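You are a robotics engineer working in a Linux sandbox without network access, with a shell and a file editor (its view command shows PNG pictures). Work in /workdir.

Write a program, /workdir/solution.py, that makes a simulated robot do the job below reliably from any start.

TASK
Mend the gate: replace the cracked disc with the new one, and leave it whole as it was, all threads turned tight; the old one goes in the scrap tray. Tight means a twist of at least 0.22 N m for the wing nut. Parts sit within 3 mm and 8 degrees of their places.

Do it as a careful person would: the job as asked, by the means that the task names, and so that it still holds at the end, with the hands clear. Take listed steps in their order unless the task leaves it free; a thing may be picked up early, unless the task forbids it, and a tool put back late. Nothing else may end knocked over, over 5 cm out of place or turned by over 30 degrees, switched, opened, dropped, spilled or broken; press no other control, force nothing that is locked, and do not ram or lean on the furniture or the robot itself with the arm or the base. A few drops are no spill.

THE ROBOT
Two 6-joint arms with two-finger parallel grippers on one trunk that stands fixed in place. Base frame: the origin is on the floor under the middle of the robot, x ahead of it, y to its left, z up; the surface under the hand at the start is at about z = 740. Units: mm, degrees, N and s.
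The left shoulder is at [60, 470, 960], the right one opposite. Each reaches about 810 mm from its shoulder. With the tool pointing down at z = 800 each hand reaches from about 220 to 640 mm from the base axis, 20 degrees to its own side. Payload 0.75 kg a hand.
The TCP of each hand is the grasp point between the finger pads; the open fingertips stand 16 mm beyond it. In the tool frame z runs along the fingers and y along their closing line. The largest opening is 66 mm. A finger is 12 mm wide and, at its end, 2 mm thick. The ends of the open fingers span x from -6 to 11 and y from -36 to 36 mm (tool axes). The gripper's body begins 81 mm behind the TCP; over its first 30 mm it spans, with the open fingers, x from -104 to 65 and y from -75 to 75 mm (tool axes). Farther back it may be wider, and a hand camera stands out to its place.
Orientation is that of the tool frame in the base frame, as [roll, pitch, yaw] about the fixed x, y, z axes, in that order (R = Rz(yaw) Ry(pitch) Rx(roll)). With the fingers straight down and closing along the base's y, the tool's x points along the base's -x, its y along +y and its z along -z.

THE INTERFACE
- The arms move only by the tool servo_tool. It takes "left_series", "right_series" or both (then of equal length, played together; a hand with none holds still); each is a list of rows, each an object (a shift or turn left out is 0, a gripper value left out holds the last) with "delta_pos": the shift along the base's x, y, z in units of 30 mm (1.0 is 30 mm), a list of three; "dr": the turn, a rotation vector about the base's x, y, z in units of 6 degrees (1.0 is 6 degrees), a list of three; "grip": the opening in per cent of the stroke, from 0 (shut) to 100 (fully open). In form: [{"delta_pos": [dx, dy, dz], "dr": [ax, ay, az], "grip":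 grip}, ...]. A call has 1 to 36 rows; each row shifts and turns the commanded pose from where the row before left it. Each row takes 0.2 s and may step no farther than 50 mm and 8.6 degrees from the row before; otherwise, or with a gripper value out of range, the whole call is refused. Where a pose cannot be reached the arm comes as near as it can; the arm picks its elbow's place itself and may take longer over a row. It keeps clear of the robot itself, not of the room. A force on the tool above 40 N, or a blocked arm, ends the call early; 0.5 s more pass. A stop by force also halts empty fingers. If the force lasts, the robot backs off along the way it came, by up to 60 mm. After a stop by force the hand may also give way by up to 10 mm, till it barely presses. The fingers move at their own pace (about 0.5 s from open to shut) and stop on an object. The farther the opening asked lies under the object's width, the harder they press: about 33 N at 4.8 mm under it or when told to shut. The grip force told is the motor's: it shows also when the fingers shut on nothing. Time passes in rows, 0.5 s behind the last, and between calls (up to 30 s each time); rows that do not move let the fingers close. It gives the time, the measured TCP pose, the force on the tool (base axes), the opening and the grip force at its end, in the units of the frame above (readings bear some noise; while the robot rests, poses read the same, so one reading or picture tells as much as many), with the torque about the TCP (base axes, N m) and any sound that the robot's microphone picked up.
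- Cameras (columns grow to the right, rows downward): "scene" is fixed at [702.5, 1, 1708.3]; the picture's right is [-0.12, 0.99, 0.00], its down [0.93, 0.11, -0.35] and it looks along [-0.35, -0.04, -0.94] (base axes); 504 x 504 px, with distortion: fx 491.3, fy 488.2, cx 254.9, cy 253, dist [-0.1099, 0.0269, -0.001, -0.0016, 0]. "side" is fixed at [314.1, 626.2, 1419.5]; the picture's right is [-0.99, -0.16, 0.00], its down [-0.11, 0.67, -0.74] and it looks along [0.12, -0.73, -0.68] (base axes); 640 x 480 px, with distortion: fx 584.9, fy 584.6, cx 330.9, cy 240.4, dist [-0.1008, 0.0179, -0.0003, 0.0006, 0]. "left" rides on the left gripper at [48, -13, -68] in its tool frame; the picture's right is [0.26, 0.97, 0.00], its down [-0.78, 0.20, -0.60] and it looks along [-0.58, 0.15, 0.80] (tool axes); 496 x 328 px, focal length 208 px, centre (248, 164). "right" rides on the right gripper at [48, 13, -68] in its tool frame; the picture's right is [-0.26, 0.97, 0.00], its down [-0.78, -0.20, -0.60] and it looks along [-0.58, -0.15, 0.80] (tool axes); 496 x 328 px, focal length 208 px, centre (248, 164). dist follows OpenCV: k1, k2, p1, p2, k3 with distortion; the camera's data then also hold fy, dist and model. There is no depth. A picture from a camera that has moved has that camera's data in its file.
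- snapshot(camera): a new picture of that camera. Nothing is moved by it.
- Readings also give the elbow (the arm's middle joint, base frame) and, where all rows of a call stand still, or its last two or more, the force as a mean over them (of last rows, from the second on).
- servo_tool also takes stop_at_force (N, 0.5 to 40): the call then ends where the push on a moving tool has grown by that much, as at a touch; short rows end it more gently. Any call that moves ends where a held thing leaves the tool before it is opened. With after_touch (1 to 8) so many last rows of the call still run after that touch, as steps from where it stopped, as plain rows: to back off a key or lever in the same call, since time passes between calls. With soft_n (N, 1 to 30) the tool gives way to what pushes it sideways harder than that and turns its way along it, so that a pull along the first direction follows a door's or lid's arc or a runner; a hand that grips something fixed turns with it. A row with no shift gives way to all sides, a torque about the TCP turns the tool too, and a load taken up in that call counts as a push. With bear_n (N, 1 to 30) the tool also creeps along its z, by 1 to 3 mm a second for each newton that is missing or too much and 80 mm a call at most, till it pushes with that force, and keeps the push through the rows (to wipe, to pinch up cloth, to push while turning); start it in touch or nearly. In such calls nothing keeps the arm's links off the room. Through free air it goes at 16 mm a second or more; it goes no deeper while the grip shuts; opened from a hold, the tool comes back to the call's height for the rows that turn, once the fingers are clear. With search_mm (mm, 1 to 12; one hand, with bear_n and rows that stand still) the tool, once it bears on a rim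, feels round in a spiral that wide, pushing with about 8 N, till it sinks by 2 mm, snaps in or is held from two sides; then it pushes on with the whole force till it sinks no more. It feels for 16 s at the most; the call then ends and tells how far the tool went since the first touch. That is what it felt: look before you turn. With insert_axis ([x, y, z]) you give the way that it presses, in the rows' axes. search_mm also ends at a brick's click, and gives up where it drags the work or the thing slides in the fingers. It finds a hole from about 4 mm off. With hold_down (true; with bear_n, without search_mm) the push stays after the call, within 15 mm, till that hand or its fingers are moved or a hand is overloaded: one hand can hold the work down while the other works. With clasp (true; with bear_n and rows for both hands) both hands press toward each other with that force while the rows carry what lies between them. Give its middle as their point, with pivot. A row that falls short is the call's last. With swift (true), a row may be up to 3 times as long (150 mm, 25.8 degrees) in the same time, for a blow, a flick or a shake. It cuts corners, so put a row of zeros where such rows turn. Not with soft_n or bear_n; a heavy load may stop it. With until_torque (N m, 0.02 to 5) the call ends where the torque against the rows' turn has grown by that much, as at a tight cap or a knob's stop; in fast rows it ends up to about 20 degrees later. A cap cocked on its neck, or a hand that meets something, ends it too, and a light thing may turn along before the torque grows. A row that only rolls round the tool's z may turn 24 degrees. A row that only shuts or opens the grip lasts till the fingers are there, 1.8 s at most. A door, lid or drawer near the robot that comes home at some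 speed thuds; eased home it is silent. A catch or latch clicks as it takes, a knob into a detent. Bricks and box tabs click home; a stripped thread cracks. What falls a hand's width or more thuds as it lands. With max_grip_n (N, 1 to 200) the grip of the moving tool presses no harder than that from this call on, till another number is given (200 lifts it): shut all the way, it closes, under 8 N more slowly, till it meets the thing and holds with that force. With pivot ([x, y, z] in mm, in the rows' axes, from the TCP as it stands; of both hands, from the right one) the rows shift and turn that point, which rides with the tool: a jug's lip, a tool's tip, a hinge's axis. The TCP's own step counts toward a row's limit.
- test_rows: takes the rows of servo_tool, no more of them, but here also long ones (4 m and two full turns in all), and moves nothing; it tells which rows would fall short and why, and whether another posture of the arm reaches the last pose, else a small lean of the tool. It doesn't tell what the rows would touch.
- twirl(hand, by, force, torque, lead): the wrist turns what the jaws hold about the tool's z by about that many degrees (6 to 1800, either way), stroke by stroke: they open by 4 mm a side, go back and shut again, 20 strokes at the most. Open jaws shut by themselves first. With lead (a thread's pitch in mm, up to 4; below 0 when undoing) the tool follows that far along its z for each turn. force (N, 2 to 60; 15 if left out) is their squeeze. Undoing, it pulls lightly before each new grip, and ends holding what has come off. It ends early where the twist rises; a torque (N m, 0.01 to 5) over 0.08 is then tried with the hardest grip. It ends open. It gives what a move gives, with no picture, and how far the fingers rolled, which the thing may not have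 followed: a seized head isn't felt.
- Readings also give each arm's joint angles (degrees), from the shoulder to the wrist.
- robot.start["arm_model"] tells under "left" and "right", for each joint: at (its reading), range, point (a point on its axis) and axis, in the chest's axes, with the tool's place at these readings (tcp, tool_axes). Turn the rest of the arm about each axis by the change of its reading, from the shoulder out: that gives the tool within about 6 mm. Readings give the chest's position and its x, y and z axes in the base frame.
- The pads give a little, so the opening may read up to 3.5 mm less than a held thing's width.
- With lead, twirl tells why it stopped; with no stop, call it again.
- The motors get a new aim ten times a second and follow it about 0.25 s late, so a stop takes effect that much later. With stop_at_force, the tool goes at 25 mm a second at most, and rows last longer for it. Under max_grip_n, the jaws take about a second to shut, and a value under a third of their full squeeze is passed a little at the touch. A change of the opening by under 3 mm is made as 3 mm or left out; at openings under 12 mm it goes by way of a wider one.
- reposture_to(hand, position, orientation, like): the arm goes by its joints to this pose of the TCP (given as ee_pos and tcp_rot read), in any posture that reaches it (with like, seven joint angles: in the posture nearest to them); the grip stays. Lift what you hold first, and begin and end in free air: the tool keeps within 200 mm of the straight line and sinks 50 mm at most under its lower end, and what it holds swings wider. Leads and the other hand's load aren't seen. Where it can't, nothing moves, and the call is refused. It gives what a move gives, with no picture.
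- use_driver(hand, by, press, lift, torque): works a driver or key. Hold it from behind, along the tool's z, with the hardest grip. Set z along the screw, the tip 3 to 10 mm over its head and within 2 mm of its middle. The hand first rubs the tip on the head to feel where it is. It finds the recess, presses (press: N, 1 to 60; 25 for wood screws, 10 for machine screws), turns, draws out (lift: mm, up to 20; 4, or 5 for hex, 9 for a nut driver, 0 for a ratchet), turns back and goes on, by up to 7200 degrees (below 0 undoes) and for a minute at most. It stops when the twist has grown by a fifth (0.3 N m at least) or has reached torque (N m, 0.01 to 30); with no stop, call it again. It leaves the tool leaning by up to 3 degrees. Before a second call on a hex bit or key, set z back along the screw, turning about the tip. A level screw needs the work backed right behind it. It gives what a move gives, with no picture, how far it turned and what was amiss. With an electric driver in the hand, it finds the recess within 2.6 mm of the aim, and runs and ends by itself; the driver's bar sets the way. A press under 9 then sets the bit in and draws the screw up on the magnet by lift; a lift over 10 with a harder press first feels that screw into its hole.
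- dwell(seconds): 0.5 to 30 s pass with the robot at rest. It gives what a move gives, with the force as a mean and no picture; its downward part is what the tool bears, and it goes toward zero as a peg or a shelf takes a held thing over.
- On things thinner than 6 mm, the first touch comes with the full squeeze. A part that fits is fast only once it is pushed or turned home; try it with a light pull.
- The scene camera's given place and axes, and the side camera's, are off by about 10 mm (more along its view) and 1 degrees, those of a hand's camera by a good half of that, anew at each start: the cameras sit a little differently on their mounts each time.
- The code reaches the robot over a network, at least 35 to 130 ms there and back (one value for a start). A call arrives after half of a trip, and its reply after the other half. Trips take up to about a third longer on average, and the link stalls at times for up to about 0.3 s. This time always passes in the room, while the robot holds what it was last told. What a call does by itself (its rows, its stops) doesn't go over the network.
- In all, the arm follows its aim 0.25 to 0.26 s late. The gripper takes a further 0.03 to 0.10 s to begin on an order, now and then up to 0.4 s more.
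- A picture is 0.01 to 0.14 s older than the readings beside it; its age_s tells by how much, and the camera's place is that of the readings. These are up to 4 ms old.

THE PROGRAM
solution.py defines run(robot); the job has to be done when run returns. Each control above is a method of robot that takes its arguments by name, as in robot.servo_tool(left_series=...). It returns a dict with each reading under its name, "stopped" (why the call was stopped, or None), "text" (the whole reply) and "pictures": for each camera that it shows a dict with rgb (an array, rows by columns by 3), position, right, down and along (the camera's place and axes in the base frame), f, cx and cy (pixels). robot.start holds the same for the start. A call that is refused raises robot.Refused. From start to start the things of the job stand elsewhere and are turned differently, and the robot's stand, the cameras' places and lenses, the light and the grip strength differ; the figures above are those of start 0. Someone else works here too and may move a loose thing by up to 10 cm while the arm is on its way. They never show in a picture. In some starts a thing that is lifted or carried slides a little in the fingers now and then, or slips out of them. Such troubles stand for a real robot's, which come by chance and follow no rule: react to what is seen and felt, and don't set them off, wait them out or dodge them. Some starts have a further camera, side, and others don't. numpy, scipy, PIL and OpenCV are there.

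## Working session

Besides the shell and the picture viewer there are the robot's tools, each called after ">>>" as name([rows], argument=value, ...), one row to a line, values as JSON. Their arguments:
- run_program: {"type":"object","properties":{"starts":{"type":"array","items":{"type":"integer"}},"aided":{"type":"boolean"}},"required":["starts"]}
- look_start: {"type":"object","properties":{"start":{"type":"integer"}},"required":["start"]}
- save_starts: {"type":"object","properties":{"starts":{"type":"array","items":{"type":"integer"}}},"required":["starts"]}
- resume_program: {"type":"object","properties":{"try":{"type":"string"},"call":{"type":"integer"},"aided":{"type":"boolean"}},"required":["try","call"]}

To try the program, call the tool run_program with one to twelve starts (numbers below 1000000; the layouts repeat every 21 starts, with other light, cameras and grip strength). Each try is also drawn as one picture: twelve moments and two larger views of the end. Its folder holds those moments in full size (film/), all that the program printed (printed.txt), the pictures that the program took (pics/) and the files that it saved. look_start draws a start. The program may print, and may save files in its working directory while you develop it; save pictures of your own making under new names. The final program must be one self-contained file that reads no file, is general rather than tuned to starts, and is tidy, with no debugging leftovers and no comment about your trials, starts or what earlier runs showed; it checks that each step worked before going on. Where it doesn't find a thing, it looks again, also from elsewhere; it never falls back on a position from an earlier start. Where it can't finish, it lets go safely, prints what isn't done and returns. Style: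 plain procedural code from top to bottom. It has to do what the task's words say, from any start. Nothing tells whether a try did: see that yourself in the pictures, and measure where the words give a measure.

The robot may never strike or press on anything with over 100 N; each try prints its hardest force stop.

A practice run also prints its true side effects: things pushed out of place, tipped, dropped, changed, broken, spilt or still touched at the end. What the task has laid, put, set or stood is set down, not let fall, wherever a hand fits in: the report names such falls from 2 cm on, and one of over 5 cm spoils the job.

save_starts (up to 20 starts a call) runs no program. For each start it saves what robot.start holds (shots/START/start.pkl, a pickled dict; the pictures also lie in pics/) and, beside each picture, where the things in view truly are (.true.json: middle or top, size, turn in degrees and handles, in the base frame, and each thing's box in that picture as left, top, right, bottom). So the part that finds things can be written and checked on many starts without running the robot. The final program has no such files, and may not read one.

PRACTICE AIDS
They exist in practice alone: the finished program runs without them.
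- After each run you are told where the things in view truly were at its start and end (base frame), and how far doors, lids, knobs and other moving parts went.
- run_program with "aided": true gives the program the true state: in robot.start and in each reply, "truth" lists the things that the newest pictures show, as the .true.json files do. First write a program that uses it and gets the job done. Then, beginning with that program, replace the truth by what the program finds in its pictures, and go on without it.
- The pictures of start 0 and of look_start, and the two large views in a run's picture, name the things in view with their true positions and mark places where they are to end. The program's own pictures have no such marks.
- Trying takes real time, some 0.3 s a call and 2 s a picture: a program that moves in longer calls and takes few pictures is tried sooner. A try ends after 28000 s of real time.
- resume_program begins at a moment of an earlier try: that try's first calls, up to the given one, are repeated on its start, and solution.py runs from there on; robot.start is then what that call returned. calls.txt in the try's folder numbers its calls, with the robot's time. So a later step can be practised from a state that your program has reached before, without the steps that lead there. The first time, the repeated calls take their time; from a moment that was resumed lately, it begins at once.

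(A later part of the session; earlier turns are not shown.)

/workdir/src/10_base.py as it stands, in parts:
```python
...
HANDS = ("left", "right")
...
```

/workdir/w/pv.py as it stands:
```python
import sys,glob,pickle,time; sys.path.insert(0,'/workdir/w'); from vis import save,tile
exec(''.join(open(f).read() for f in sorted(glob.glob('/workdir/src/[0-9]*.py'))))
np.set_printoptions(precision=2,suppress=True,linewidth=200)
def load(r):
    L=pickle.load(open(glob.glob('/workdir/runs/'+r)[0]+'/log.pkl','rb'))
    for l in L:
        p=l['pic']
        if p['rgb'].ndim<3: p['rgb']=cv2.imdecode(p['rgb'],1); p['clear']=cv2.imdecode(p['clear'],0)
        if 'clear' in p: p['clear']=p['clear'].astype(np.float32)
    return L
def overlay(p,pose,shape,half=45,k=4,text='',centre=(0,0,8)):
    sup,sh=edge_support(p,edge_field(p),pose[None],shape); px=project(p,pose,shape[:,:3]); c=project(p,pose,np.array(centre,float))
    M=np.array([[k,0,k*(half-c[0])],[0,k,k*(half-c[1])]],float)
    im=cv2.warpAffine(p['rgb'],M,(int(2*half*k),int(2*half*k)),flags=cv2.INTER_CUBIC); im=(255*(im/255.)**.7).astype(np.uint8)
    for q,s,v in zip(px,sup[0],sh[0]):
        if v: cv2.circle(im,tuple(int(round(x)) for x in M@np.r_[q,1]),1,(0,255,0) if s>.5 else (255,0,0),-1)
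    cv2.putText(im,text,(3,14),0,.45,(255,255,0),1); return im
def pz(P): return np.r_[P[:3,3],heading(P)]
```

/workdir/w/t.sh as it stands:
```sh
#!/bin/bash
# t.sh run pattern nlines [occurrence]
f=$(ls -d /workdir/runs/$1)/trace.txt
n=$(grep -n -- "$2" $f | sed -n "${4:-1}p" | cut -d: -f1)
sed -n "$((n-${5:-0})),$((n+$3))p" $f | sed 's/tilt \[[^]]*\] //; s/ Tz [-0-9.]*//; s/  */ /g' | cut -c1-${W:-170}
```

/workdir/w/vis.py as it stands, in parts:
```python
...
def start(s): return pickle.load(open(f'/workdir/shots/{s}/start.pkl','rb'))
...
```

>>> run_program(starts=[27,28,30,33,34,35,36,37,38,39], aided=true)

```text
start 27: the program ran to its end; ended at 738 s after 657 calls; force stops 0; side effects: none; picture: runs/027_start27/film.png
truly, at the start (base frame, mm): nuc end panel middle [462.0, 32.0, 763.0], turned -104.0 degrees; new disc middle [499.0, 268.0, 749.0], turned -44.0 degrees; spacer middle [481.0, 110.0, 768.0], turned -104.0 degrees; wing nut middle [481.0, 110.0, 786.0], turned -104.0 degrees; cracked disc middle [481.0, 110.0, 766.0], turned -104.0 degrees; scrap top [425.0, -295.0, 744.0], turned -90.0 degrees; scrap tray middle [425.0, -295.0, 755.0], turned -90.0 degrees; entrance gate leaflet middle [780.0, 14.0, 873.0], turned -90.0 degrees
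truly, at the end (base frame, mm): nuc end panel middle [457.0, 49.0, 763.0], turned -106.0 degrees; new disc middle [479.0, 127.0, 766.0], turned -106.0 degrees; spacer middle [480.0, 127.0, 768.0], turned -108.0 degrees; wing nut middle [479.0, 127.0, 786.0], turned -110.0 degrees; cracked disc middle [426.0, -294.0, 753.0], turned -74.0 degrees; scrap top [425.0, -295.0, 744.0], turned -90.0 degrees; honey section middle [320.0, -665.0, 794.0], turned -88.0 degrees; honey section middle [408.0, -669.0, 794.0], turned -91.0 degrees; honey section middle [496.0, -665.0, 794.0], turned -89.0 degrees; scrap tray middle [425.0, -295.0, 755.0], turned -90.0 degrees; honey section middle [584.0, -669.0, 794.0], turned -92.0 degrees
The gate is mended.
make_trip=9 survey=1 find_panel=3 line_up=4 [1.8 3.0 2.9 3.9 3.6]

start 28: the program ran to its end; ended at 896 s after 804 calls; force stops 0; side effects: none; picture: runs/027_start28/film.png
truly, at the start (base frame, mm): nuc end panel middle [454.0, -112.0, 763.0], turned -89.0 degrees; new disc middle [504.0, 154.0, 749.0], turned 70.0 degrees; spacer middle [454.0, -31.0, 768.0], turned -89.0 degrees; wing nut middle [454.0, -31.0, 786.0], turned -89.0 degrees; cracked disc middle [454.0, -31.0, 766.0], turned -89.0 degrees; scrap top [475.0, -345.0, 744.0], turned -90.0 degrees; scrap tray middle [475.0, -345.0, 755.0], turned -90.0 degrees
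truly, at the end (base frame, mm): nuc end panel middle [445.0, -94.0, 763.0], turned -82.0 degrees; new disc middle [434.0, -14.0, 766.0], turned -81.0 degrees; spacer middle [433.0, -14.0, 768.0], turned -78.0 degrees; wing nut middle [434.0, -13.0, 786.0], turned -79.0 degrees; cracked disc middle [475.0, -347.0, 753.0], turned -72.0 degrees; scrap top [475.0, -345.0, 744.0], turned -90.0 degrees; honey section middle [370.0, -715.0, 794.0], turned -88.0 degrees; scrap tray middle [475.0, -345.0, 755.0], turned -90.0 degrees; honey section middle [458.0, -719.0, 794.0], turned -91.0 degrees; honey section middle [546.0, -715.0, 794.0], turned -89.0 degrees; honey section middle [634.0, -719.0, 794.0], turned -92.0 degrees
The gate is mended.
make_trip=9 survey=1 find_panel=3 line_up=5 [1.8 2.5 3.2 3.8 4.5]

start 30: the program ran to its end; ended at 776 s after 710 calls; force stops 0; side effects: none; picture: runs/027_start30/film.png
truly, at the start (base frame, mm): nuc end panel middle [483.0, -158.0, 763.0], turned -88.0 degrees; new disc middle [533.0, 102.0, 749.0], turned 146.0 degrees; spacer middle [481.0, -77.0, 768.0], turned -88.0 degrees; wing nut middle [481.0, -77.0, 786.0], turned -88.0 degrees; cracked disc middle [481.0, -77.0, 766.0], turned -88.0 degrees; scrap top [525.0, -395.0, 744.0], turned -90.0 degrees; scrap tray middle [525.0, -395.0, 755.0], turned -90.0 degrees; entrance gate leaflet middle [762.0, -168.0, 873.0], turned -78.0 degrees
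truly, at the end (base frame, mm): nuc end panel middle [488.0, -160.0, 763.0], turned -92.0 degrees; new disc middle [490.0, -79.0, 766.0], turned -90.0 degrees; spacer middle [491.0, -79.0, 768.0], turned -98.0 degrees; wing nut middle [490.0, -79.0, 786.0], turned -81.0 degrees; cracked disc middle [525.0, -393.0, 753.0], turned -76.0 degrees; scrap top [525.0, -395.0, 744.0], turned -90.0 degrees; scrap tray middle [525.0, -395.0, 755.0], turned -90.0 degrees; honey section middle [420.0, -765.0, 794.0], turned -88.0 degrees; honey section middle [508.0, -769.0, 794.0], turned -91.0 degrees; honey section middle [596.0, -765.0, 794.0], turned -89.0 degrees
The gate is mended.
make_trip=9 survey=1 find_panel=3 line_up=6 [0.2 2.1 2.9 3.4 3.6]

start 33: the program ran to its end; ended at 737 s after 630 calls; force stops 0; side effects: none; picture: runs/027_start33/film.png
truly, at the start (base frame, mm): nuc end panel middle [411.0, 60.0, 763.0], turned -95.0 degrees; new disc middle [509.0, 262.0, 749.0], turned -4.0 degrees; spacer middle [418.0, 140.0, 768.0], turned -95.0 degrees; wing nut middle [418.0, 140.0, 786.0], turned -95.0 degrees; cracked disc middle [418.0, 140.0, 766.0], turned -95.0 degrees; scrap top [425.0, -195.0, 744.0], turned -90.0 degrees; scrap tray middle [425.0, -195.0, 755.0], turned -90.0 degrees
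truly, at the end (base frame, mm): nuc end panel middle [406.0, 62.0, 763.0], turned -93.0 degrees; new disc middle [412.0, 143.0, 766.0], turned -94.0 degrees; spacer middle [412.0, 142.0, 768.0], turned -114.0 degrees; wing nut middle [411.0, 143.0, 786.0], turned -84.0 degrees; cracked disc middle [425.0, -195.0, 753.0], turned -59.0 degrees; scrap top [425.0, -195.0, 744.0], turned -90.0 degrees; honey section middle [320.0, -565.0, 794.0], turned -88.0 degrees; honey section middle [408.0, -569.0, 794.0], turned -91.0 degrees; honey section middle [496.0, -565.0, 794.0], turned -89.0 degrees; honey section middle [584.0, -569.0, 794.0], turned -92.0 degrees; scrap tray middle [425.0, -195.0, 755.0], turned -90.0 degrees; section crate middle [496.0, -790.0, 777.0], turned -90.0 degrees
The gate is mended.
make_trip=9 survey=1 find_panel=3 line_up=3 [0.9 1.8 2.4 3.6 3.7]

start 34: the program ran to its end; ended at 775 s after 646 calls; force stops 0; side effects: none; picture: runs/027_start34/film.png
truly, at the start (base frame, mm): nuc end panel middle [488.0, 23.0, 763.0], turned -81.0 degrees; new disc middle [514.0, 288.0, 749.0], turned -102.0 degrees; spacer middle [475.0, 103.0, 768.0], turned -81.0 degrees; wing nut middle [475.0, 103.0, 786.0], turned -81.0 degrees; cracked disc middle [475.0, 103.0, 766.0], turned -81.0 degrees; scrap top [425.0, -245.0, 744.0], turned -90.0 degrees; scrap tray middle [425.0, -245.0, 755.0], turned -90.0 degrees
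truly, at the end (base frame, mm): nuc end panel middle [479.0, 37.0, 763.0], turned -85.0 degrees; new disc middle [472.0, 118.0, 766.0], turned -85.0 degrees; spacer middle [472.0, 119.0, 768.0], turned -78.0 degrees; wing nut middle [472.0, 118.0, 786.0], turned -85.0 degrees; cracked disc middle [426.0, -244.0, 753.0], turned -60.0 degrees; scrap top [425.0, -245.0, 744.0], turned -90.0 degrees; honey section middle [320.0, -615.0, 794.0], turned -88.0 degrees; honey section middle [408.0, -619.0, 794.0], turned -91.0 degrees; honey section middle [496.0, -615.0, 794.0], turned -89.0 degrees; honey section middle [584.0, -619.0, 794.0], turned -92.0 degrees; scrap tray middle [425.0, -245.0, 755.0], turned -90.0 degrees
The gate is mended.
make_trip=9 survey=1 find_panel=3 line_up=3 [2.1 3.1 3.0 4.4 5.7]

start 35: the program ran to its end; ended at 751 s after 627 calls; force stops 0; side effects: none; picture: runs/027_start35/film.png
truly, at the start (base frame, mm): nuc end panel middle [358.0, 6.0, 763.0], turned -96.0 degrees; new disc middle [399.0, 227.0, 749.0], turned -51.0 degrees; spacer middle [367.0, 86.0, 768.0], turned -96.0 degrees; wing nut middle [367.0, 86.0, 786.0], turned -96.0 degrees; cracked disc middle [367.0, 86.0, 766.0], turned -96.0 degrees; scrap top [375.0, -345.0, 744.0], turned -90.0 degrees; scrap tray middle [375.0, -345.0, 755.0], turned -90.0 degrees; entrance gate leaflet middle [720.0, -76.0, 873.0], turned -92.0 degrees
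truly, at the end (base frame, mm): nuc end panel middle [356.0, 10.0, 763.0], turned -97.0 degrees; new disc middle [367.0, 90.0, 766.0], turned -98.0 degrees; spacer middle [367.0, 90.0, 768.0], turned -98.0 degrees; wing nut middle [367.0, 90.0, 786.0], turned -111.0 degrees; cracked disc middle [374.0, -345.0, 753.0], turned -59.0 degrees; scrap top [375.0, -345.0, 744.0], turned -90.0 degrees; scrap tray middle [375.0, -345.0, 755.0], turned -90.0 degrees; honey section middle [358.0, -719.0, 794.0], turned -91.0 degrees; honey section middle [270.0, -715.0, 794.0], turned -88.0 degrees; honey section middle [446.0, -715.0, 794.0], turned -89.0 degrees; honey section middle [534.0, -719.0, 794.0], turned -92.0 degrees
The gate is mended.
make_trip=8 survey=1 find_panel=3 line_up=3 [1.6 2.3 3.1 3.6 4.3]

start 36: the program ran to its end; ended at 847 s after 698 calls; force stops 0; side effects: none; picture: runs/027_start36/film.png
truly, at the start (base frame, mm): nuc end panel middle [421.0, -50.0, 763.0], turned -84.0 degrees; new disc middle [570.0, 177.0, 749.0], turned 108.0 degrees; spacer middle [412.0, 31.0, 768.0], turned -84.0 degrees; wing nut middle [412.0, 31.0, 786.0], turned -84.0 degrees; cracked disc middle [412.0, 31.0, 766.0], turned -84.0 degrees; scrap top [425.0, -295.0, 744.0], turned -90.0 degrees; scrap tray middle [425.0, -295.0, 755.0], turned -90.0 degrees
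truly, at the end (base frame, mm): nuc end panel middle [409.0, -29.0, 763.0], turned -81.0 degrees; new disc middle [397.0, 52.0, 766.0], turned -81.0 degrees; spacer middle [397.0, 51.0, 768.0], turned -87.0 degrees; wing nut middle [397.0, 52.0, 786.0], turned -76.0 degrees; cracked disc middle [422.0, -295.0, 753.0], turned -60.0 degrees; scrap top [425.0, -295.0, 744.0], turned -90.0 degrees; honey section middle [320.0, -665.0, 794.0], turned -88.0 degrees; honey section middle [408.0, -669.0, 794.0], turned -91.0 degrees; honey section middle [496.0, -665.0, 794.0], turned -89.0 degrees; scrap tray middle [425.0, -295.0, 755.0], turned -90.0 degrees; honey section middle [584.0, -669.0, 794.0], turned -92.0 degrees
The gate is mended.
make_trip=11 search=1 FAIL=1 survey=1 find_panel=3 >>>=12 take False=1 line_up=3 [0.9 2.4 2.7 3.7 4.6]

start 37: the program ran to its end; ended at 726 s after 631 calls; force stops 0; side effects: none; picture: runs/027_start37/film.png
truly, at the start (base frame, mm): nuc end panel middle [473.0, -140.0, 763.0], turned -98.0 degrees; new disc middle [460.0, 132.0, 749.0], turned 32.0 degrees; spacer middle [485.0, -60.0, 768.0], turned -98.0 degrees; wing nut middle [485.0, -60.0, 786.0], turned -98.0 degrees; cracked disc middle [485.0, -60.0, 766.0], turned -98.0 degrees; scrap top [475.0, -395.0, 744.0], turned -90.0 degrees; scrap tray middle [475.0, -395.0, 755.0], turned -90.0 degrees
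truly, at the end (base frame, mm): nuc end panel middle [471.0, -145.0, 763.0], turned -99.0 degrees; new disc middle [483.0, -65.0, 766.0], turned -100.0 degrees; spacer middle [483.0, -65.0, 768.0], turned -106.0 degrees; wing nut middle [484.0, -65.0, 786.0], turned -87.0 degrees; cracked disc middle [476.0, -398.0, 753.0], turned -76.0 degrees; scrap top [475.0, -395.0, 744.0], turned -90.0 degrees; scrap tray middle [475.0, -395.0, 755.0], turned -90.0 degrees; honey section middle [370.0, -765.0, 794.0], turned -88.0 degrees; honey section middle [458.0, -769.0, 794.0], turned -91.0 degrees; honey section middle [546.0, -765.0, 794.0], turned -89.0 degrees
The gate is mended.
make_trip=9 survey=1 find_panel=3 line_up=3 [1.7 2.5 2.9 3.5 3.6]

start 38: the program ran to its end; ended at 987 s after 803 calls; force stops 5, the hardest at 40 N; side effects: none; picture: runs/027_start38/film.png
truly, at the start (base frame, mm): nuc end panel middle [429.0, -39.0, 763.0], turned -70.0 degrees; new disc middle [671.0, 187.0, 749.0], turned -59.0 degrees; spacer middle [401.0, 37.0, 768.0], turned -70.0 degrees; wing nut middle [401.0, 37.0, 786.0], turned -70.0 degrees; cracked disc middle [401.0, 37.0, 766.0], turned -70.0 degrees; scrap top [425.0, -295.0, 744.0], turned -90.0 degrees; scrap tray middle [425.0, -295.0, 755.0], turned -90.0 degrees
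truly, at the end (base frame, mm): nuc end panel middle [422.0, -30.0, 763.0], turned -70.0 degrees; new disc middle [394.0, 46.0, 766.0], turned -70.0 degrees; spacer middle [395.0, 46.0, 768.0], turned -95.0 degrees; wing nut middle [394.0, 46.0, 786.0], turned 120.0 degrees; cracked disc middle [425.0, -299.0, 753.0], turned -60.0 degrees; scrap top [425.0, -295.0, 744.0], turned -90.0 degrees; honey section middle [320.0, -665.0, 794.0], turned -88.0 degrees; honey section middle [408.0, -669.0, 794.0], turned -91.0 degrees; honey section middle [496.0, -665.0, 794.0], turned -89.0 degrees; scrap tray middle [425.0, -295.0, 755.0], turned -90.0 degrees; honey section middle [584.0, -669.0, 794.0], turned -92.0 degrees
The gate is mended.
make_trip=13 FAIL=3 survey=1 find_panel=5 >>>=48 take False=1 line_up=3 [0.4 0.7 2.3 3.8 4.1]

start 39: the program ran to its end; ended at 664 s after 608 calls; force stops 0; side effects: none; picture: runs/027_start39/film.png
truly, at the start (base frame, mm): nuc end panel middle [409.0, -24.0, 763.0], turned -95.0 degrees; new disc middle [411.0, 173.0, 749.0], turned -98.0 degrees; spacer middle [415.0, 57.0, 768.0], turned -95.0 degrees; wing nut middle [415.0, 57.0, 786.0], turned -95.0 degrees; cracked disc middle [415.0, 57.0, 766.0], turned -95.0 degrees; scrap top [425.0, -245.0, 744.0], turned -90.0 degrees; scrap tray middle [425.0, -245.0, 755.0], turned -90.0 degrees
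truly, at the end (base frame, mm): nuc end panel middle [392.0, -6.0, 763.0], turned -97.0 degrees; new disc middle [401.0, 74.0, 766.0], turned -97.0 degrees; spacer middle [402.0, 74.0, 768.0], turned -104.0 degrees; wing nut middle [401.0, 74.0, 786.0], turned -105.0 degrees; cracked disc middle [424.0, -249.0, 753.0], turned -59.0 degrees; scrap top [425.0, -245.0, 744.0], turned -90.0 degrees; honey section middle [320.0, -615.0, 794.0], turned -88.0 degrees; honey section middle [408.0, -619.0, 794.0], turned -91.0 degrees; honey section middle [496.0, -615.0, 794.0], turned -89.0 degrees; scrap tray middle [425.0, -245.0, 755.0], turned -90.0 degrees; honey section middle [584.0, -619.0, 794.0], turned -92.0 degrees
The gate is mended.
make_trip=8 survey=1 find_panel=3 line_up=3 [2.5 3.5 3.3 4.2 3.4]
```

```bash
cd /workdir; python w/sum.py 027; n=$(grep -n ">>>" runs/027_start38/trace.txt | head -1 | cut -d: -f1); W=230 w/t.sh 027_start38 ">>>" 110 1 12
```

```text
027_start27 creep max 18 end 18 yaw 2 tries [2, 1, 1] NO 12 spac:settle!@360
027_start28 creep max 30 end 20 yaw 7 tries [1, 1, 3] NO 8 righ:settle!@505 righ:settle!@588
027_start30 creep max 7 end 5 yaw 4 tries [1, 1, 4] NO 10 
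027_start33 creep max 8 end 5 yaw 2 tries [1, 1, 1] NO 9 spac:settle!@340
027_start34 creep max 17 end 17 yaw 4 tries [1, 1, 1] NO 13 
027_start35 creep max 6 end 4 yaw 1 tries [1, 1, 1] NO 6 spac:settle!@327
027_start36 creep max 24 end 24 yaw 3 tries [1, 1, 1] NO 22 disc:search@277 disc:reach@296 disc:reach@297 disc:reach@298 disc:reach@299 disc:reach@300 disc:reach@301 disc:reach@302 disc:reach@303 disc:reach@304 disc:reach@305 disc:reach@306
027_start37 creep max 11 end 5 yaw 1 tries [1, 1, 1] NO 7 
027_start38 creep max 14 end 11 yaw 1 tries [1, 1, 1] NO 22 disc:reach@284 disc:reach@285 disc:reach@286 disc:reach@287 disc:reach@288 disc:reach@289 disc:reach@290 disc:reach@291 disc:reach@292 disc:reach@293 disc:reach@294 disc:reach@295
027_start39 creep max 25 end 25 yaw 2 tries [1, 1, 1] NO 4 
 watch 50 + (0, 159, 164) [427.6 -36.7 -70.0] TW 429 -39 740 y-70 t0
== make_trip new disc
 plan left way 180 lean -43 cost 20.3 [-38.7 299.5 -17.0 10.0 0.0] -> [101.0 10.1 0.0 -20.0 0.0] False
 343 #267 travel l [-10.0 304.9 39.5] yaw -170 gap 26.9 Fz -1.8 
 watch 51 NO (5, 4, 10) [427.6 -36.7 -70.0] TW 429 -39 740 y-70 t0
 spot new disc q1.03 [-51.8 306.3 -15.0 10.8 1.0] T -49 305 -17 y11 t0
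== make_trip new disc
 plan left way 180 lean -34 cost 14.9 [-51.8 306.3 -15.0 10.8 1.0] -> [108.2 -5.2 0.0 10.8 0.0] False
 346 #270 travel l [-24.6 310.4 33.2] yaw -170 gap 26.9 Fz -1.7 
 watch 52 NO (5, 0, 74) [427.6 -36.7 -70.0] TW 429 -39 740 y-70 t0
 spot new disc q1.45 [-52.0 306.3 -13.9 10.5 1.5] T -49 305 -17 y11 t0
== take left new disc 
 >>> None | left hand out of reach, approached as far as the arm can: row 5 (row 5: joint 2 at its end (1 is at the shoulder); short by 4.0 mm and 0.0 degrees)
 >>> None | left hand out of reach, approached as far as the arm can: row 6 (row 6: joint 2 at its end (1 is at the shoulder); short by 5.0 mm and 1.0 degrees)
 >>> None | left hand out of reach, approached as far as the arm can: row 7 (row 7: joint 2 at its end (1 is at the shoulder); short by 4.0 mm and 0.0 degrees)
 >>> None | left hand out of reach, approached as far as the arm can: row 6 (row 6: joint 2 at its end (1 is at the shoulder); short by 5.0 mm and 1.0 degrees)
 >>> None | left hand out of reach, approached as far as the arm can: row 8 (row 8: joint 2 at its end (1 is at the shoulder); short by 4.0 mm and 1.0 degrees)
 >>> None | left hand out of reach, approached as far as the arm can: row 7 (row 7: joint 2 at its end (1 is at the shoulder); short by 4.0 mm and 1.0 degrees)
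 >>> None | left hand out of reach, approached as far as the arm can: row 9 (row 9: joint 2 at its end (1 is at the shoulder); short by 5.0 mm and 1.0 degrees)
 >>> None | left hand out of reach, approached as far as the arm can: row 9 (row 9: joint 2 at its end (1 is at the shoulder); short by 4.0 mm and 0.0 degrees)
 >>> None | left hand out of reach, approached as far as the arm can: row 6 (row 6: joint 2 at its end (1 is at the shoulder); short by 4.0 mm and 1.0 degrees)
 >>> None | left hand out of reach, approached as far as the arm can: row 9 (row 9: joint 2 at its end (1 is at the shoulder); short by 5.0 mm and 1.0 degrees)
 >>> None | left hand out of reach, approached as far as the arm can: row 6 (row 6: joint 2 at its end (1 is at the shoulder); short by 4.0 mm and 0.0 degrees)
 >>> None | left hand out of reach, approached as far as the arm can: row 6 (row 6: joint 2 at its end (1 is at the shoulder); short by 4.0 mm and 0.0 degrees)
 393 #307 settle! l [-21.2 315.7 49.8] yaw -171 gap 26.9 Fz -0.8 
 watch 53 NO (5, 0, 86) [427.6 -36.7 -70.0] TW 429 -39 740 y-70 t0
 spot new disc q1.21 [-49.0 308.3 -16.4 6.9 1.5] T -49 305 -17 y11 t0
 >>> None | left hand out of reach, approached as far as the arm can: row 7 (row 7: joint 2 at its end (1 is at the shoulder); short by 5.0 mm and 1.0 degrees)
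 >>> None | left hand out of reach, approached as far as the arm can: row 10 (row 10: joint 2 at its end (1 is at the shoulder); short by 5.0 mm and 0.0 degrees)
 >>> None | left hand out of reach, approached as far as the arm can: row 8 (row 8: joint 2 at its end (1 is at the shoulder); short by 5.0 mm and 0.0 degrees)
 >>> None | left hand out of reach, approached as far as the arm can: row 7 (row 7: joint 2 at its end (1 is at the shoulder); short by 4.0 mm and 0.0 degrees)
 >>> None | left hand out of reach, approached as far as the arm can: row 8 (row 8: joint 2 at its end (1 is at the shoulder); short by 5.0 mm and 1.0 degrees)
 >>> None | left hand out of reach, approached as far as the arm can: row 8 (row 8: joint 2 at its end (1 is at the shoulder); short by 5.0 mm and 1.0 degrees)
 >>> None | left hand out of reach, approached as far as the arm can: row 9 (row 9: joint 2 at its end (1 is at the shoulder); short by 4.0 mm and 1.0 degrees)
 >>> None | left hand out of reach, approached as far as the arm can: row 11 (row 11: joint 2 at its end (1 is at the shoulder); short by 4.0 mm and 1.0 degrees)
 >>> None | left hand out of reach, approached as far as the arm can: row 9 (row 9: joint 2 at its end (1 is at the shoulder); short by 5.0 mm and 1.0 degrees)
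 >>> None | left hand out of reach, approached as far as the arm can: row 8 (row 8: joint 2 at its end (1 is at the shoulder); short by 5.0 mm and 1.0 degrees)
 >>> stopped in row 9 (left hand): the force on the tool passed its limit at 40 N (the readings are from after the stop); the commanded pose is now the measured one | left hand out of reach, approached as far as the arm can: row 8
 >>> None | left hand out of reach, approached as far as the arm can: row 11 (row 11: joint 2 at its end (1 is at the shoulder); short by 5.0 mm and 0.0 degrees)
 444 #344 settle! l [-12.1 324.6 99.2] yaw -177 gap 26.9 Fz 0.8 
 watch 54 NO (5, 7, 12) [427.6 -36.7 -70.0] TW 429 -39 740 y-70 t0
 spot new disc q0.00 FAIL [-49.0 308.3 -16.4 6.9 1.5] T -49 305 -17 y11 t0
 >>> None | left hand out of reach, approached as far as the arm can: row 14 (row 14: joint 2 at its end (1 is at the shoulder); short by 4.0 mm and 1.0 degrees)
 >>> None | left hand out of reach, approached as far as the arm can: row 13 (row 13: joint 2 at its end (1 is at the shoulder); short by 4.0 mm and 1.0 degrees)
 >>> None | left hand out of reach, approached as far as the arm can: row 10 (row 10: joint 2 at its end (1 is at the shoulder); short by 4.0 mm and 1.0 degrees)
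 >>> None | left hand out of reach, approached as far as the arm can: row 9 (row 9: joint 2 at its end (1 is at the shoulder); short by 4.0 mm and 1.0 degrees)
 >>> stopped in row 10 (left hand): the force on the tool passed its limit at 40 N (the readings are from after the stop); the commanded pose is now the measured one | left hand out of reach, approached as far as the arm can: row 
 >>> None | left hand out of reach, approached as far as the arm can: row 10 (row 10: joint 2 at its end (1 is at the shoulder); short by 4.0 mm and 1.0 degrees)
 >>> None | left hand out of reach, approached as far as the arm can: row 10 (row 10: joint 2 at its end (1 is at the shoulder); short by 4.0 mm and 1.0 degrees)
 >>> None | left hand out of reach, approached as far as the arm can: row 9 (row 9: joint 2 at its end (1 is at the shoulder); short by 5.0 mm and 1.0 degrees)
 >>> None | left hand out of reach, approached as far as the arm can: row 9 (row 9: joint 2 at its end (1 is at the shoulder); short by 5.0 mm and 1.0 degrees)
 >>> None | left hand out of reach, approached as far as the arm can: row 8 (row 8: joint 2 at its end (1 is at the shoulder); short by 5.0 mm and 0.0 degrees)
 >>> None | left hand out of reach, approached as far as the arm can: row 10 (row 10: joint 2 at its end (1 is at the shoulder); short by 5.0 mm and 1.0 degrees)
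 >>> None | left hand out of reach, approached as far as the arm can: row 8 (row 8: joint 2 at its end (1 is at the shoulder); short by 4.0 mm and 1.0 degrees)
 500 #381 settle! l [-17.3 321.6 65.6] yaw -176 gap 26.9 Fz 0.8 
 watch 55 NO (5, 1, 1) [427.6 -36.7 -70.0] TW 429 -39 740 y-70 t0
 spot new disc q0.57 FAIL [-49.0 308.3 -16.4 6.9 1.5] T -49 305 -17 y11 t0
 >>> None | left hand out of reach, approached as far as the arm can: row 8 (row 8: joint 2 at its end (1 is at the shoulder); short by 4.0 mm and 1.0 degrees)
 >>> stopped in row 8 (left hand): the force on the tool passed its limit at 40 N (the readings are from after the stop); the commanded pose is now the measured one | stopped in row 8 (left hand): the force on the tool passed its 
 >>> stopped in row 15 (left hand): the force on the tool passed its limit at 40 N (the readings are from after the stop); the commanded pose is now the measured one | left hand out of reach, approached as far as the arm can: row 
 >>> None | left hand out of reach, approached as far as the arm can: row 11 (row 11: joint 2 at its end (1 is at the shoulder); short by 5.0 mm and 1.0 degrees)
 >>> None | left hand out of reach, approached as far as the arm can: row 10 (row 10: joint 2 at its end (1 is at the shoulder); short by 4.0 mm and 1.0 degrees)
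 >>> None | left hand out of reach, approached as far as the arm can: row 9 (row 9: joint 2 at its end (1 is at the shoulder); short by 4.0 mm and 1.0 degrees)
 >>> stopped in row 12 (left hand): the force on the tool passed its limit at 40 N (the readings are from after the stop); the commanded pose is now the measured one | left hand out of reach, approached as far as the arm can: row 
 >>> None | left hand out of reach, approached as far as the arm can: row 13 (row 13: joint 2 at its end (1 is at the shoulder); short by 5.0 mm and 1.0 degrees)
 >>> None | left hand out of reach, approached as far as the arm can: row 9 (row 9: joint 2 at its end (1 is at the shoulder); short by 4.0 mm and 1.0 degrees)
 >>> None | left hand out of reach, approached as far as the arm can: row 10 (row 10: joint 2 at its end (1 is at the shoulder); short by 5.0 mm and 1.0 degrees)
 >>> None | left hand out of reach, approached as far as the arm can: row 8 (row 8: joint 2 at its end (1 is at the shoulder); short by 4.0 mm and 1.0 degrees)
 >>> None | left hand out of reach, approached as far as the arm can: row 8 (row 8: joint 2 at its end (1 is at the shoulder); short by 4.0 mm and 1.0 degrees)
 554 #418 settle! l [-16.9 322.8 75.4] yaw -176 gap 26.9 Fz -0.5 
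 watch 56 NO (5, 1, 16) [427.6 -36.7 -70.0] TW 429 -39 740 y-70 t0
 spot new disc q0.27 FAIL [-49.0 308.3 -16.4 6.9 1.5] T -49 305 -17 y11 t0
 555 #420 grip l [-16.3 323.1 78.2] yaw -176 gap 0.0 Fz 0.1 
 556 #421 grip l [-16.2 323.6 81.1] yaw -177 gap 27.1 Fz 0.9 
==! take False
== make_trip new disc
 plan left way 180 lean -43 cost 19.8 [-49.0 308.3 -16.4 6.9 1.5] -> [89.7 14.2 0.0 -23.1 0.0] False
 559 #423 travel l [-21.4 312.2 37.5] yaw -172 gap 27.1 Fz -0.8 
 watch 57 NO (5, 15, 22) [427.6 -36.7 -70.0] TW 429 -39 740 y-70 t0
 spot new disc q1.47 [-51.5 306.2 -14.9 12.5 1.2] T -49 305 -17 y11 t0
== take left new disc 
 564 #427 settle l [-21.4 313.5 19.5] yaw -169 gap 27.1 Fz 0.6 
 watch 58 NO (5, 0, 66) [427.6 -36.7 -70.0] TW 429 -39 740 y-70 t0
 spot new disc q1.64 [-52.8 305.8 -15.2 10.2 0.8] T -49 305 -17 y11 t0
 568 #431 settle l [-23.9 310.9 -4.8] yaw -170 gap 27.1 Fz -1.4 
 watch 59 NO (5, 0, 74) [427.6 -36.7 -70.0] TW 429 -39 740 y-70 t0
 spot new disc q1.54 [-52.1 305.7 -15.3 11.1 0.9] T -49 305 -17 y11 t0
 570 #433 grip l [-24.7 311.1 -4.5] yaw -170 gap 10.9 Fz 0.0 
 582 #438 travel l [115.0 3.5 28.4] yaw 156 gap 10.7 Fz -0.4 part [89.3 14.4 17.7 -23.1 0.2]
 watch 60 + (0, 101, 108) [428.8 -36.7 -68.9] TW 429 -39 740 y-70 t0 q1.28/1.52 at [89.5 12.6 16.0 -25.7 3.1] T 89 13 13 y-25 t3
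== set_down left
 584 #440 settle l [114.2 2.6 16.6] yaw 158 gap 10.7 Fz -2.0 part [87.9 13.8 6.2 -23.1 0.5]
 watch 61 + (0, 85, 90) [429.0 -36.9 -68.8] TW 429 -39 740 y-70 t0 q1.52/1.52 at [88.0 13.7 6.0 -23.2 0.5] T 87 14 6 y-22 t0
 586 #442 glide l [115.6 4.4 10.2] yaw 158 gap 10.9 Fz 2.9 part [89.4 15.1 -0.7 -21.8 1.2]
 587 #443 grip l [115.4 3.6 9.6] yaw 158 gap 26.9 Fz 1.0 
 590 #446 lift l [116.3 4.1 37.3] yaw 157 gap 26.9 Fz -0.4 
 watch 62 + (0, 143, 148) [429.2 -36.7 -68.9] TW 429 -39 740 y-70 t0
 spot new disc q1.65 [88.5 14.5 0.0 -22.6 0.0] T 89 15 0 y-21 t0
== make_trip new disc
 plan right way 180 lean 0 cost 2.6 [88.5 14.5 0.0 -22.6 0.0] -> [0.0 0.0 0.0 -0.0 0.0] True
 595 #449 travel l [23.3 -4.4 128.0] yaw 176 gap 26.9 Fz 1.8 
 597 #450 swing_to l [-434.9 94.3 226.0] yaw -111 gap 26.9 Fz 1.7 
== find_panel right
 599 #451 swing_to r [101.1 -34.3 149.0] yaw -62 gap 26.9 Fz -2.0 
 watch 63 + (20, 179, 179) [427.9 -37.4 -69.4] TW 429 -39 740 y-70 t0
 603 #454 travel r [59.1 -12.4 81.4] yaw -130 gap 29.8 Fz -2.6 
 watch 64 + (0, 143, 148) [428.8 -36.3 -69.4] TW 429 -39 740 y-70 t0
== make_trip new disc
 plan right way 180 lean 0 cost 2.1 [88.5 14.5 0.0 -22.6 0.0] -> [0.0 0.0 0.0 0.0 0.0] True
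 608 #457 travel r [115.3 2.5 52.0] yaw 157 gap 26.9 Fz -0.2 
 watch 65 + (0, 101, 101) [428.6 -36.5 -69.4] TW 429 -39 740 y-70 t0
 spot new disc q1.49 [88.9 14.6 0.0 -21.3 0.0] T 89 15 0 y-21 t0
== take right new disc 
 612 #461 settle r [117.3 5.2 22.6] yaw 159 gap 26.9 Fz 0.0 
 watch 66 + (0, 82, 82) [428.6 -36.5 -69.4] TW 429 -39 740 y-70 t0
 spot new disc q1.45 [89.0 14.5 0.0 -20.9 0.0] T 89 15 0 y-21 t0
 616 #465 settle r [117.0 3.4 5.3] yaw 159 gap 26.9 Fz -0.8 
 watch 67 + (0, 66, 67) [428.7 -36.4 -69.3] TW 429 -39 740 y-70 t0
 spot new disc q1.43 [89.0 14.6 0.0 -21.0 0.0] T 88 14 0 y-21 t0
 618 #467 grip r [117.9 3.1 5.1] yaw 159 gap 10.9 Fz 1.1 
== thread_on right
== line_up right
 623 #470 travel r [31.5 0.1 44.6] yaw 180 gap 10.9 Fz 0.5 part [0.5 0.3 39.5 -0.4 0.0]
```

```bash
cd /workdir/w; python - <<'E'
from pv import *
st=pickle.load(open('/workdir/shots/38/start.pkl','rb'))
for h in HANDS:
    m=st['arm_model'][h]; print(h,m['range'],m['at']); print(np.array(m['point'])); print(np.array(m['axis']))
DR=pickle.load(open('/workdir/runs/027_start38/dr.pkl','rb'))
for d in DR:
    if 265<d['call']<290 or 420<d['call']<436: print(d['call'],d['caller'],d['goal'],d['a1'],d['aim'])
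import collections
allg=[]
for r in glob.glob('/workdir/runs/02[67]*/dr.pkl'):
    allg+=[d['goal']*[1,1,1,1,1,1] for d in pickle.load(open(r,'rb'))]
allg=np.array(allg); print(allg.min(0),allg.max(0)); print(np.quantile(allg,[.01,.99],axis=0))
E
cd ..; W=230 w/t.sh 027_start36 ">>>" 30 1 28 | cut -c1-200
```

```text
left [[-175.0, 175.0], [-104.0, 70.0], [0.0, 0.0], [2.0, 178.0], [-175.0, 175.0], [-105.0, 126.0], [-175.0, 175.0]] [52.72, 21.14, 0.0, 73.9, 0.1, 85.67, 52.55]
[[ 60.  470.  -48. ]
 [ 60.  470.    0. ]
 [ 60.  470.    0. ]
 [159.2 339.7 258.3]
 [279.8 181.2 240.8]
 [340.2 101.9 232. ]
 [339.3 102.9 127.3]]
[[ 0.    0.   -1.  ]
 [ 0.8   0.61  0.  ]
 [ 0.    0.    0.  ]
 [ 0.8   0.61  0.  ]
 [-0.6   0.79  0.09]
 [ 0.8   0.61 -0.  ]
 [ 0.01 -0.01  1.  ]]
right [[-175.0, 175.0], [-104.0, 70.0], [0.0, 0.0], [2.0, 178.0], [-175.0, 175.0], [-105.0, 126.0], [-175.0, 175.0]] [51.59, 15.55, 0.0, 82.86, -0.04, 82.27, 51.52]
[[  60.  -470.   -48. ]
 [  60.  -470.     0. ]
 [  60.  -470.     0. ]
 [ 145.6 -362.   273.1]
 [ 268.5 -207.   243.8]
 [ 330.  -129.5  229.1]
 [ 329.3 -130.5  124.4]]
[[ 0.    0.    1.  ]
 [-0.78  0.62  0.  ]
 [ 0.    0.    0.  ]
 [-0.78  0.62  0.  ]
 [ 0.61  0.78 -0.15]
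 [-0.78  0.62 -0.  ]
 [-0.01 -0.01 -1.  ]]
266 travel [ 19.07  62.98  44.1   39.22  45.01 -62.45] [ 18.97  63.39  43.48  38.93  45.63 -62.31] [ 18.95  62.68  43.27  39.35  44.77 -62.3 ]
269 travel [ 19.73  66.87  31.87  24.45  55.95 -49.05] [ 19.75  67.29  31.26  23.97  56.41 -48.78] [ 19.85  66.56  31.04  24.32  56.19 -48.9 ]
273 glide [ 19.54  73.35  23.24  24.08  59.94 -47.64] [ 19.61  68.16  28.89  23.82  57.54 -48.43] [ 19.7   66.23  28.69  23.98  57.3  -48.34]
276 glide [ 19.54  73.35  23.24  24.08  59.94 -47.64] [ 19.61  68.14  28.28  24.    57.69 -48.4 ] [ 19.64  66.16  28.34  24.24  57.27 -48.44]
279 glide [ 19.54  73.35  23.24  24.08  59.94 -47.64] [ 19.58  68.13  28.85  23.67  57.19 -48.34] [ 19.56  66.32  28.54  24.05  57.13 -48.45]
282 glide [ 19.54  73.35  23.24  24.08  59.94 -47.64] [ 19.52  68.16  27.73  24.06  57.85 -48.65] [ 19.55  66.41  28.21  24.34  57.19 -48.78]
285 glide [ 19.54  73.35  23.24  24.08  59.94 -47.64] [ 19.53  68.04  28.57  24.42  57.5  -48.99] [ 19.51  66.37  28.32  24.74  57.29 -49.22]
288 glide [ 19.54  73.35  23.24  24.08  59.94 -47.64] [ 19.54  68.    28.16  24.26  57.57 -48.89] [ 19.53  66.18  28.59  24.46  57.09 -49.16]
422 travel [ 17.17  66.12  37.35  38.96  52.   -63.25] [ 17.18  66.23  37.35  38.5   51.97 -63.07] [ 17.05  62.98  37.48  39.09  51.76 -63.4 ]
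425 glide [ 18.34  63.08  48.69  41.03  39.58 -65.27] [ 18.29  63.27  48.58  40.89  39.99 -65.52] [ 18.46  60.04  48.82  41.16  39.34 -65.42]
427 glide [ 18.31  63.21  48.39  40.91  39.9  -65.12] [ 18.32  63.11  48.2   41.08  39.81 -65.53] [ 18.39  61.59  47.56  41.17  39.64 -65.42]
429 glide [ 17.61  66.16  46.8   44.55  40.81 -70.23] [ 17.68  66.47  46.49  44.32  40.9  -70.3 ] [ 17.49  65.87  45.97  44.68  41.05 -70.38]
431 glide [ 17.58  66.44  46.32  44.31  41.21 -69.98] [ 17.65  66.45  46.33  44.    41.07 -69.87] [ 17.46  64.79  45.97  44.18  41.45 -69.8 ]
434 glide [ 17.52  62.64  47.48  42.16  43.28 -67.16] [ 17.42  62.97  47.28  42.19  43.68 -67.4 ] [ 17.46  59.58  47.61  42.03  43.52 -67.01]
[   4.91   -1.61   14.85  -32.23   31.59 -181.84] [ 72.96  79.9  127.62  48.49  93.46 158.03]
[[  13.62   22.72   23.24   -4.64   43.3  -114.27]
 [  60.48   73.35  107.78   26.32   87.27  146.02]]
 344 #271 swing_to l [22.7 -30.9 149.4] yaw -151 gap 33.7 Fz -3.0 
 watch 50 + (20, 185, 189) [422.6 -45.4 -83.8] TW 416 -41 740 y-83 t0
 348 #274 travel l [26.7 -6.4 81.9] yaw 140 gap 29.7 Fz -2.4 
 watch 51 + (0, 142, 152) [422.5 -45.4 -83.8] TW 416 -41 740 y-83 t0
== make_trip new disc
 plan left way 180 lean 0 cost 3.9 [-121.0 186.8 -17.0 -169.5 0.0] -> [0.0 0.0 0.0 -0.0 0.0] True
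 357 #277 travel l [-150.8 181.5 34.5] yaw 11 gap 26.7 Fz -2.3 
 watch 52 NO (5, 0, 4) [422.5 -45.4 -83.8] TW 416 -41 740 y-83 t0
 spot new disc q0.17 FAIL [-121.0 186.8 -17.0 -169.5 0.0] T -173 178 -17 y-168 t0
== search left new disc
 365 #280 travel l [-141.1 177.1 58.9] yaw 175 gap 26.7 Fz -1.6 
 watch 53 NO (45, 5, 164) [422.5 -45.4 -83.8] TW 416 -41 740 y-83 t0
 scan new disc q0.96 [-176.5 177.7 -15.9 -83.2 0.0] T -173 178 -17 y-168 t0
== make_trip new disc
 plan left way 180 lean 0 cost 2.1 [-176.5 177.7 -15.9 -83.2 0.0] -> [0.0 0.0 0.0 -0.0 0.0] True
 378 #283 travel l [-172.9 146.5 37.4] yaw 97 gap 26.7 Fz -0.8 
 watch 54 NO (5, 20, 58) [422.5 -45.4 -83.8] TW 416 -41 740 y-83 t0
 spot new disc q0.91 [-176.3 177.0 -15.9 -102.1 0.5] T -173 178 -17 y-168 t0
== take left new disc 
 382 #286 settle l [-183.9 146.1 8.8] yaw 78 gap 26.7 Fz -1.4 
 watch 55 NO (5, 7, 19) [422.5 -45.4 -83.8] TW 416 -41 740 y-83 t0
 spot new disc q0.88 [-176.1 176.7 -16.2 -115.4 0.5] T -173 178 -17 y-168 t0
 386 #289 settle l [-188.8 148.8 -9.8] yaw 65 gap 26.7 Fz -0.3 
 watch 56 NO (5, 2, 2) [422.5 -45.4 -83.8] TW 416 -41 740 y-83 t0
 spot new disc q0.79 [-176.4 178.2 -16.3 -108.7 0.4] T -174 180 -17 y-169 t0
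 392 #296 settle l [-186.0 149.9 -11.6] yaw 71 gap 26.7 Fz -1.5 
 watch 57 NO (5, 3, 5) [422.5 -45.4 -83.8] TW 416 -41 740 y-83 t0
 spot new disc q0.81 [-176.5 178.5 -16.3 -122.9 0.4] T -174 180 -17 y-169 t0
 >>> None | left hand out of reach, approached as far as the arm can: row 2 (row 2: joint 6 at its end (1 is at the shoulder); short by 5.0 mm and 8.0 degrees)
 >>> None | left hand out of reach, approached as far as the arm can: row 1 (row 1: joint 6 at its end (1 is at the shoulder); short by 4.0 mm and 3.0 degrees)
 >>> None | left hand out of reach, approached as far as the arm can: row 1 (row 1: joint 6 at its end (1 is at the shoulder); short by 4.0 mm and 3.0 degrees)
 >>> None | left hand out of reach, approached as far as the arm can: row 1 (row 1: joint 6 at its end (1 is at the shoulder); short by 4.0 mm and 3.0 degrees)
 >>> None | left hand out of reach, approached as far as the arm can: row 1 (row 1: joint 6 at its end (1 is at the shoulder); short by 4.0 mm and 3.0 degrees)
 >>> None | left hand out of reach, approached as far as the arm can: row 1 (row 1: joint 6 at its end (1 is at the shoulder); short by 4.0 mm and 3.0 degrees)
 >>> None | left hand out of reach, approached as far as the arm can: row 1 (row 1: joint 6 at its end (1 is at the shoulder); short by 4.0 mm and 3.0 degrees)
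 >>> None | left hand out of reach, approached as far as the arm can: row 1 (row 1: joint 6 at its end (1 is at the shoulder); short by 4.0 mm and 3.0 degrees)
 >>> None | left hand out of reach, approached as far as the arm can: row 1 (row 1: joint 6 at its end (1 is at the shoulder); short by 4.0 mm and 3.0 degrees)
 >>> None | left hand out of reach, approached as far as the arm can: row 1 (row 1: joint 6 at its end (1 is at the shoulder); short by 4.0 mm and 3.0 degrees)
 >>> None | left hand out of reach, approached as far as the arm can: row 1 (row 1: joint 6 at its end (1 is at the shoulder); short by 4.0 mm and 3.0 degrees)
 >>> None | left hand out of reach, approached as far as the arm can: row 1 (row 1: joint 6 at its end (1 is at the shoulder); short by 4.0 mm and 3.0 degrees)
 413 #321 settle! l [-187.1 151.1 -9.2] yaw 64 gap 26.7 Fz -0.9 
 watch 58 NO (5, 2, 2) [422.5 -45.4 -83.8] TW 416 -41 740 y-83 t0
 spot new disc q0.90 [-176.5 179.9 -16.3 -133.0 0.5] T -174 182 -17 y-170 t0
 415 #323 grip l [-186.9 151.0 -8.9] yaw 64 gap 0.0 Fz -1.2 
 416 #324 grip l [-186.8 151.0 -8.8] yaw 64 gap 27.1 Fz -0.9 
==! take False
== make_trip new disc
 plan left way 0 lean 0 cost 7.4 [-176.5 179.9 -16.3 -133.0 0.5] -> [56.9 -60.2 0.0 167.0 0.0] False
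 426 #328 travel l [-192.5 163.9 41.6] yaw -133 gap 27.1 Fz -0.7 
 watch 59 NO (5, 5, 5) [422.5 -45.4 -83.8] TW 416 -41 740 y-83 t0
 spot new disc q1.12 [-176.9 179.6 -15.9 -147.8 1.0] T -174 182 -17 y-170 t0
== take left new disc 
 431 #332 settle l [-199.1 165.7 11.9] yaw -148 gap 27.1 Fz -2.4 
 watch 60 NO (5, 0, 0) [422.5 -45.4 -83.8] TW 416 -41 740 y-83 t0
 spot new disc q1.22 [-176.4 180.6 -17.1 -161.8 0.8] T -174 182 -17 y-170 t0
 435 #336 settle l [-200.9 171.3 -12.8] yaw -162 gap 27.1 Fz -0.8 
 watch 61 NO (5, 0, 0) [422.5 -45.4 -83.8] TW 416 -41 740 y-83 t0
 spot new disc q1.82 [-175.9 180.3 -19.0 -169.3 2.4] T -174 182 -17 y-170 t0
 438 #339 settle l [-200.8 176.0 -12.6] yaw -169 gap 26.7 Fz 4.4 
```

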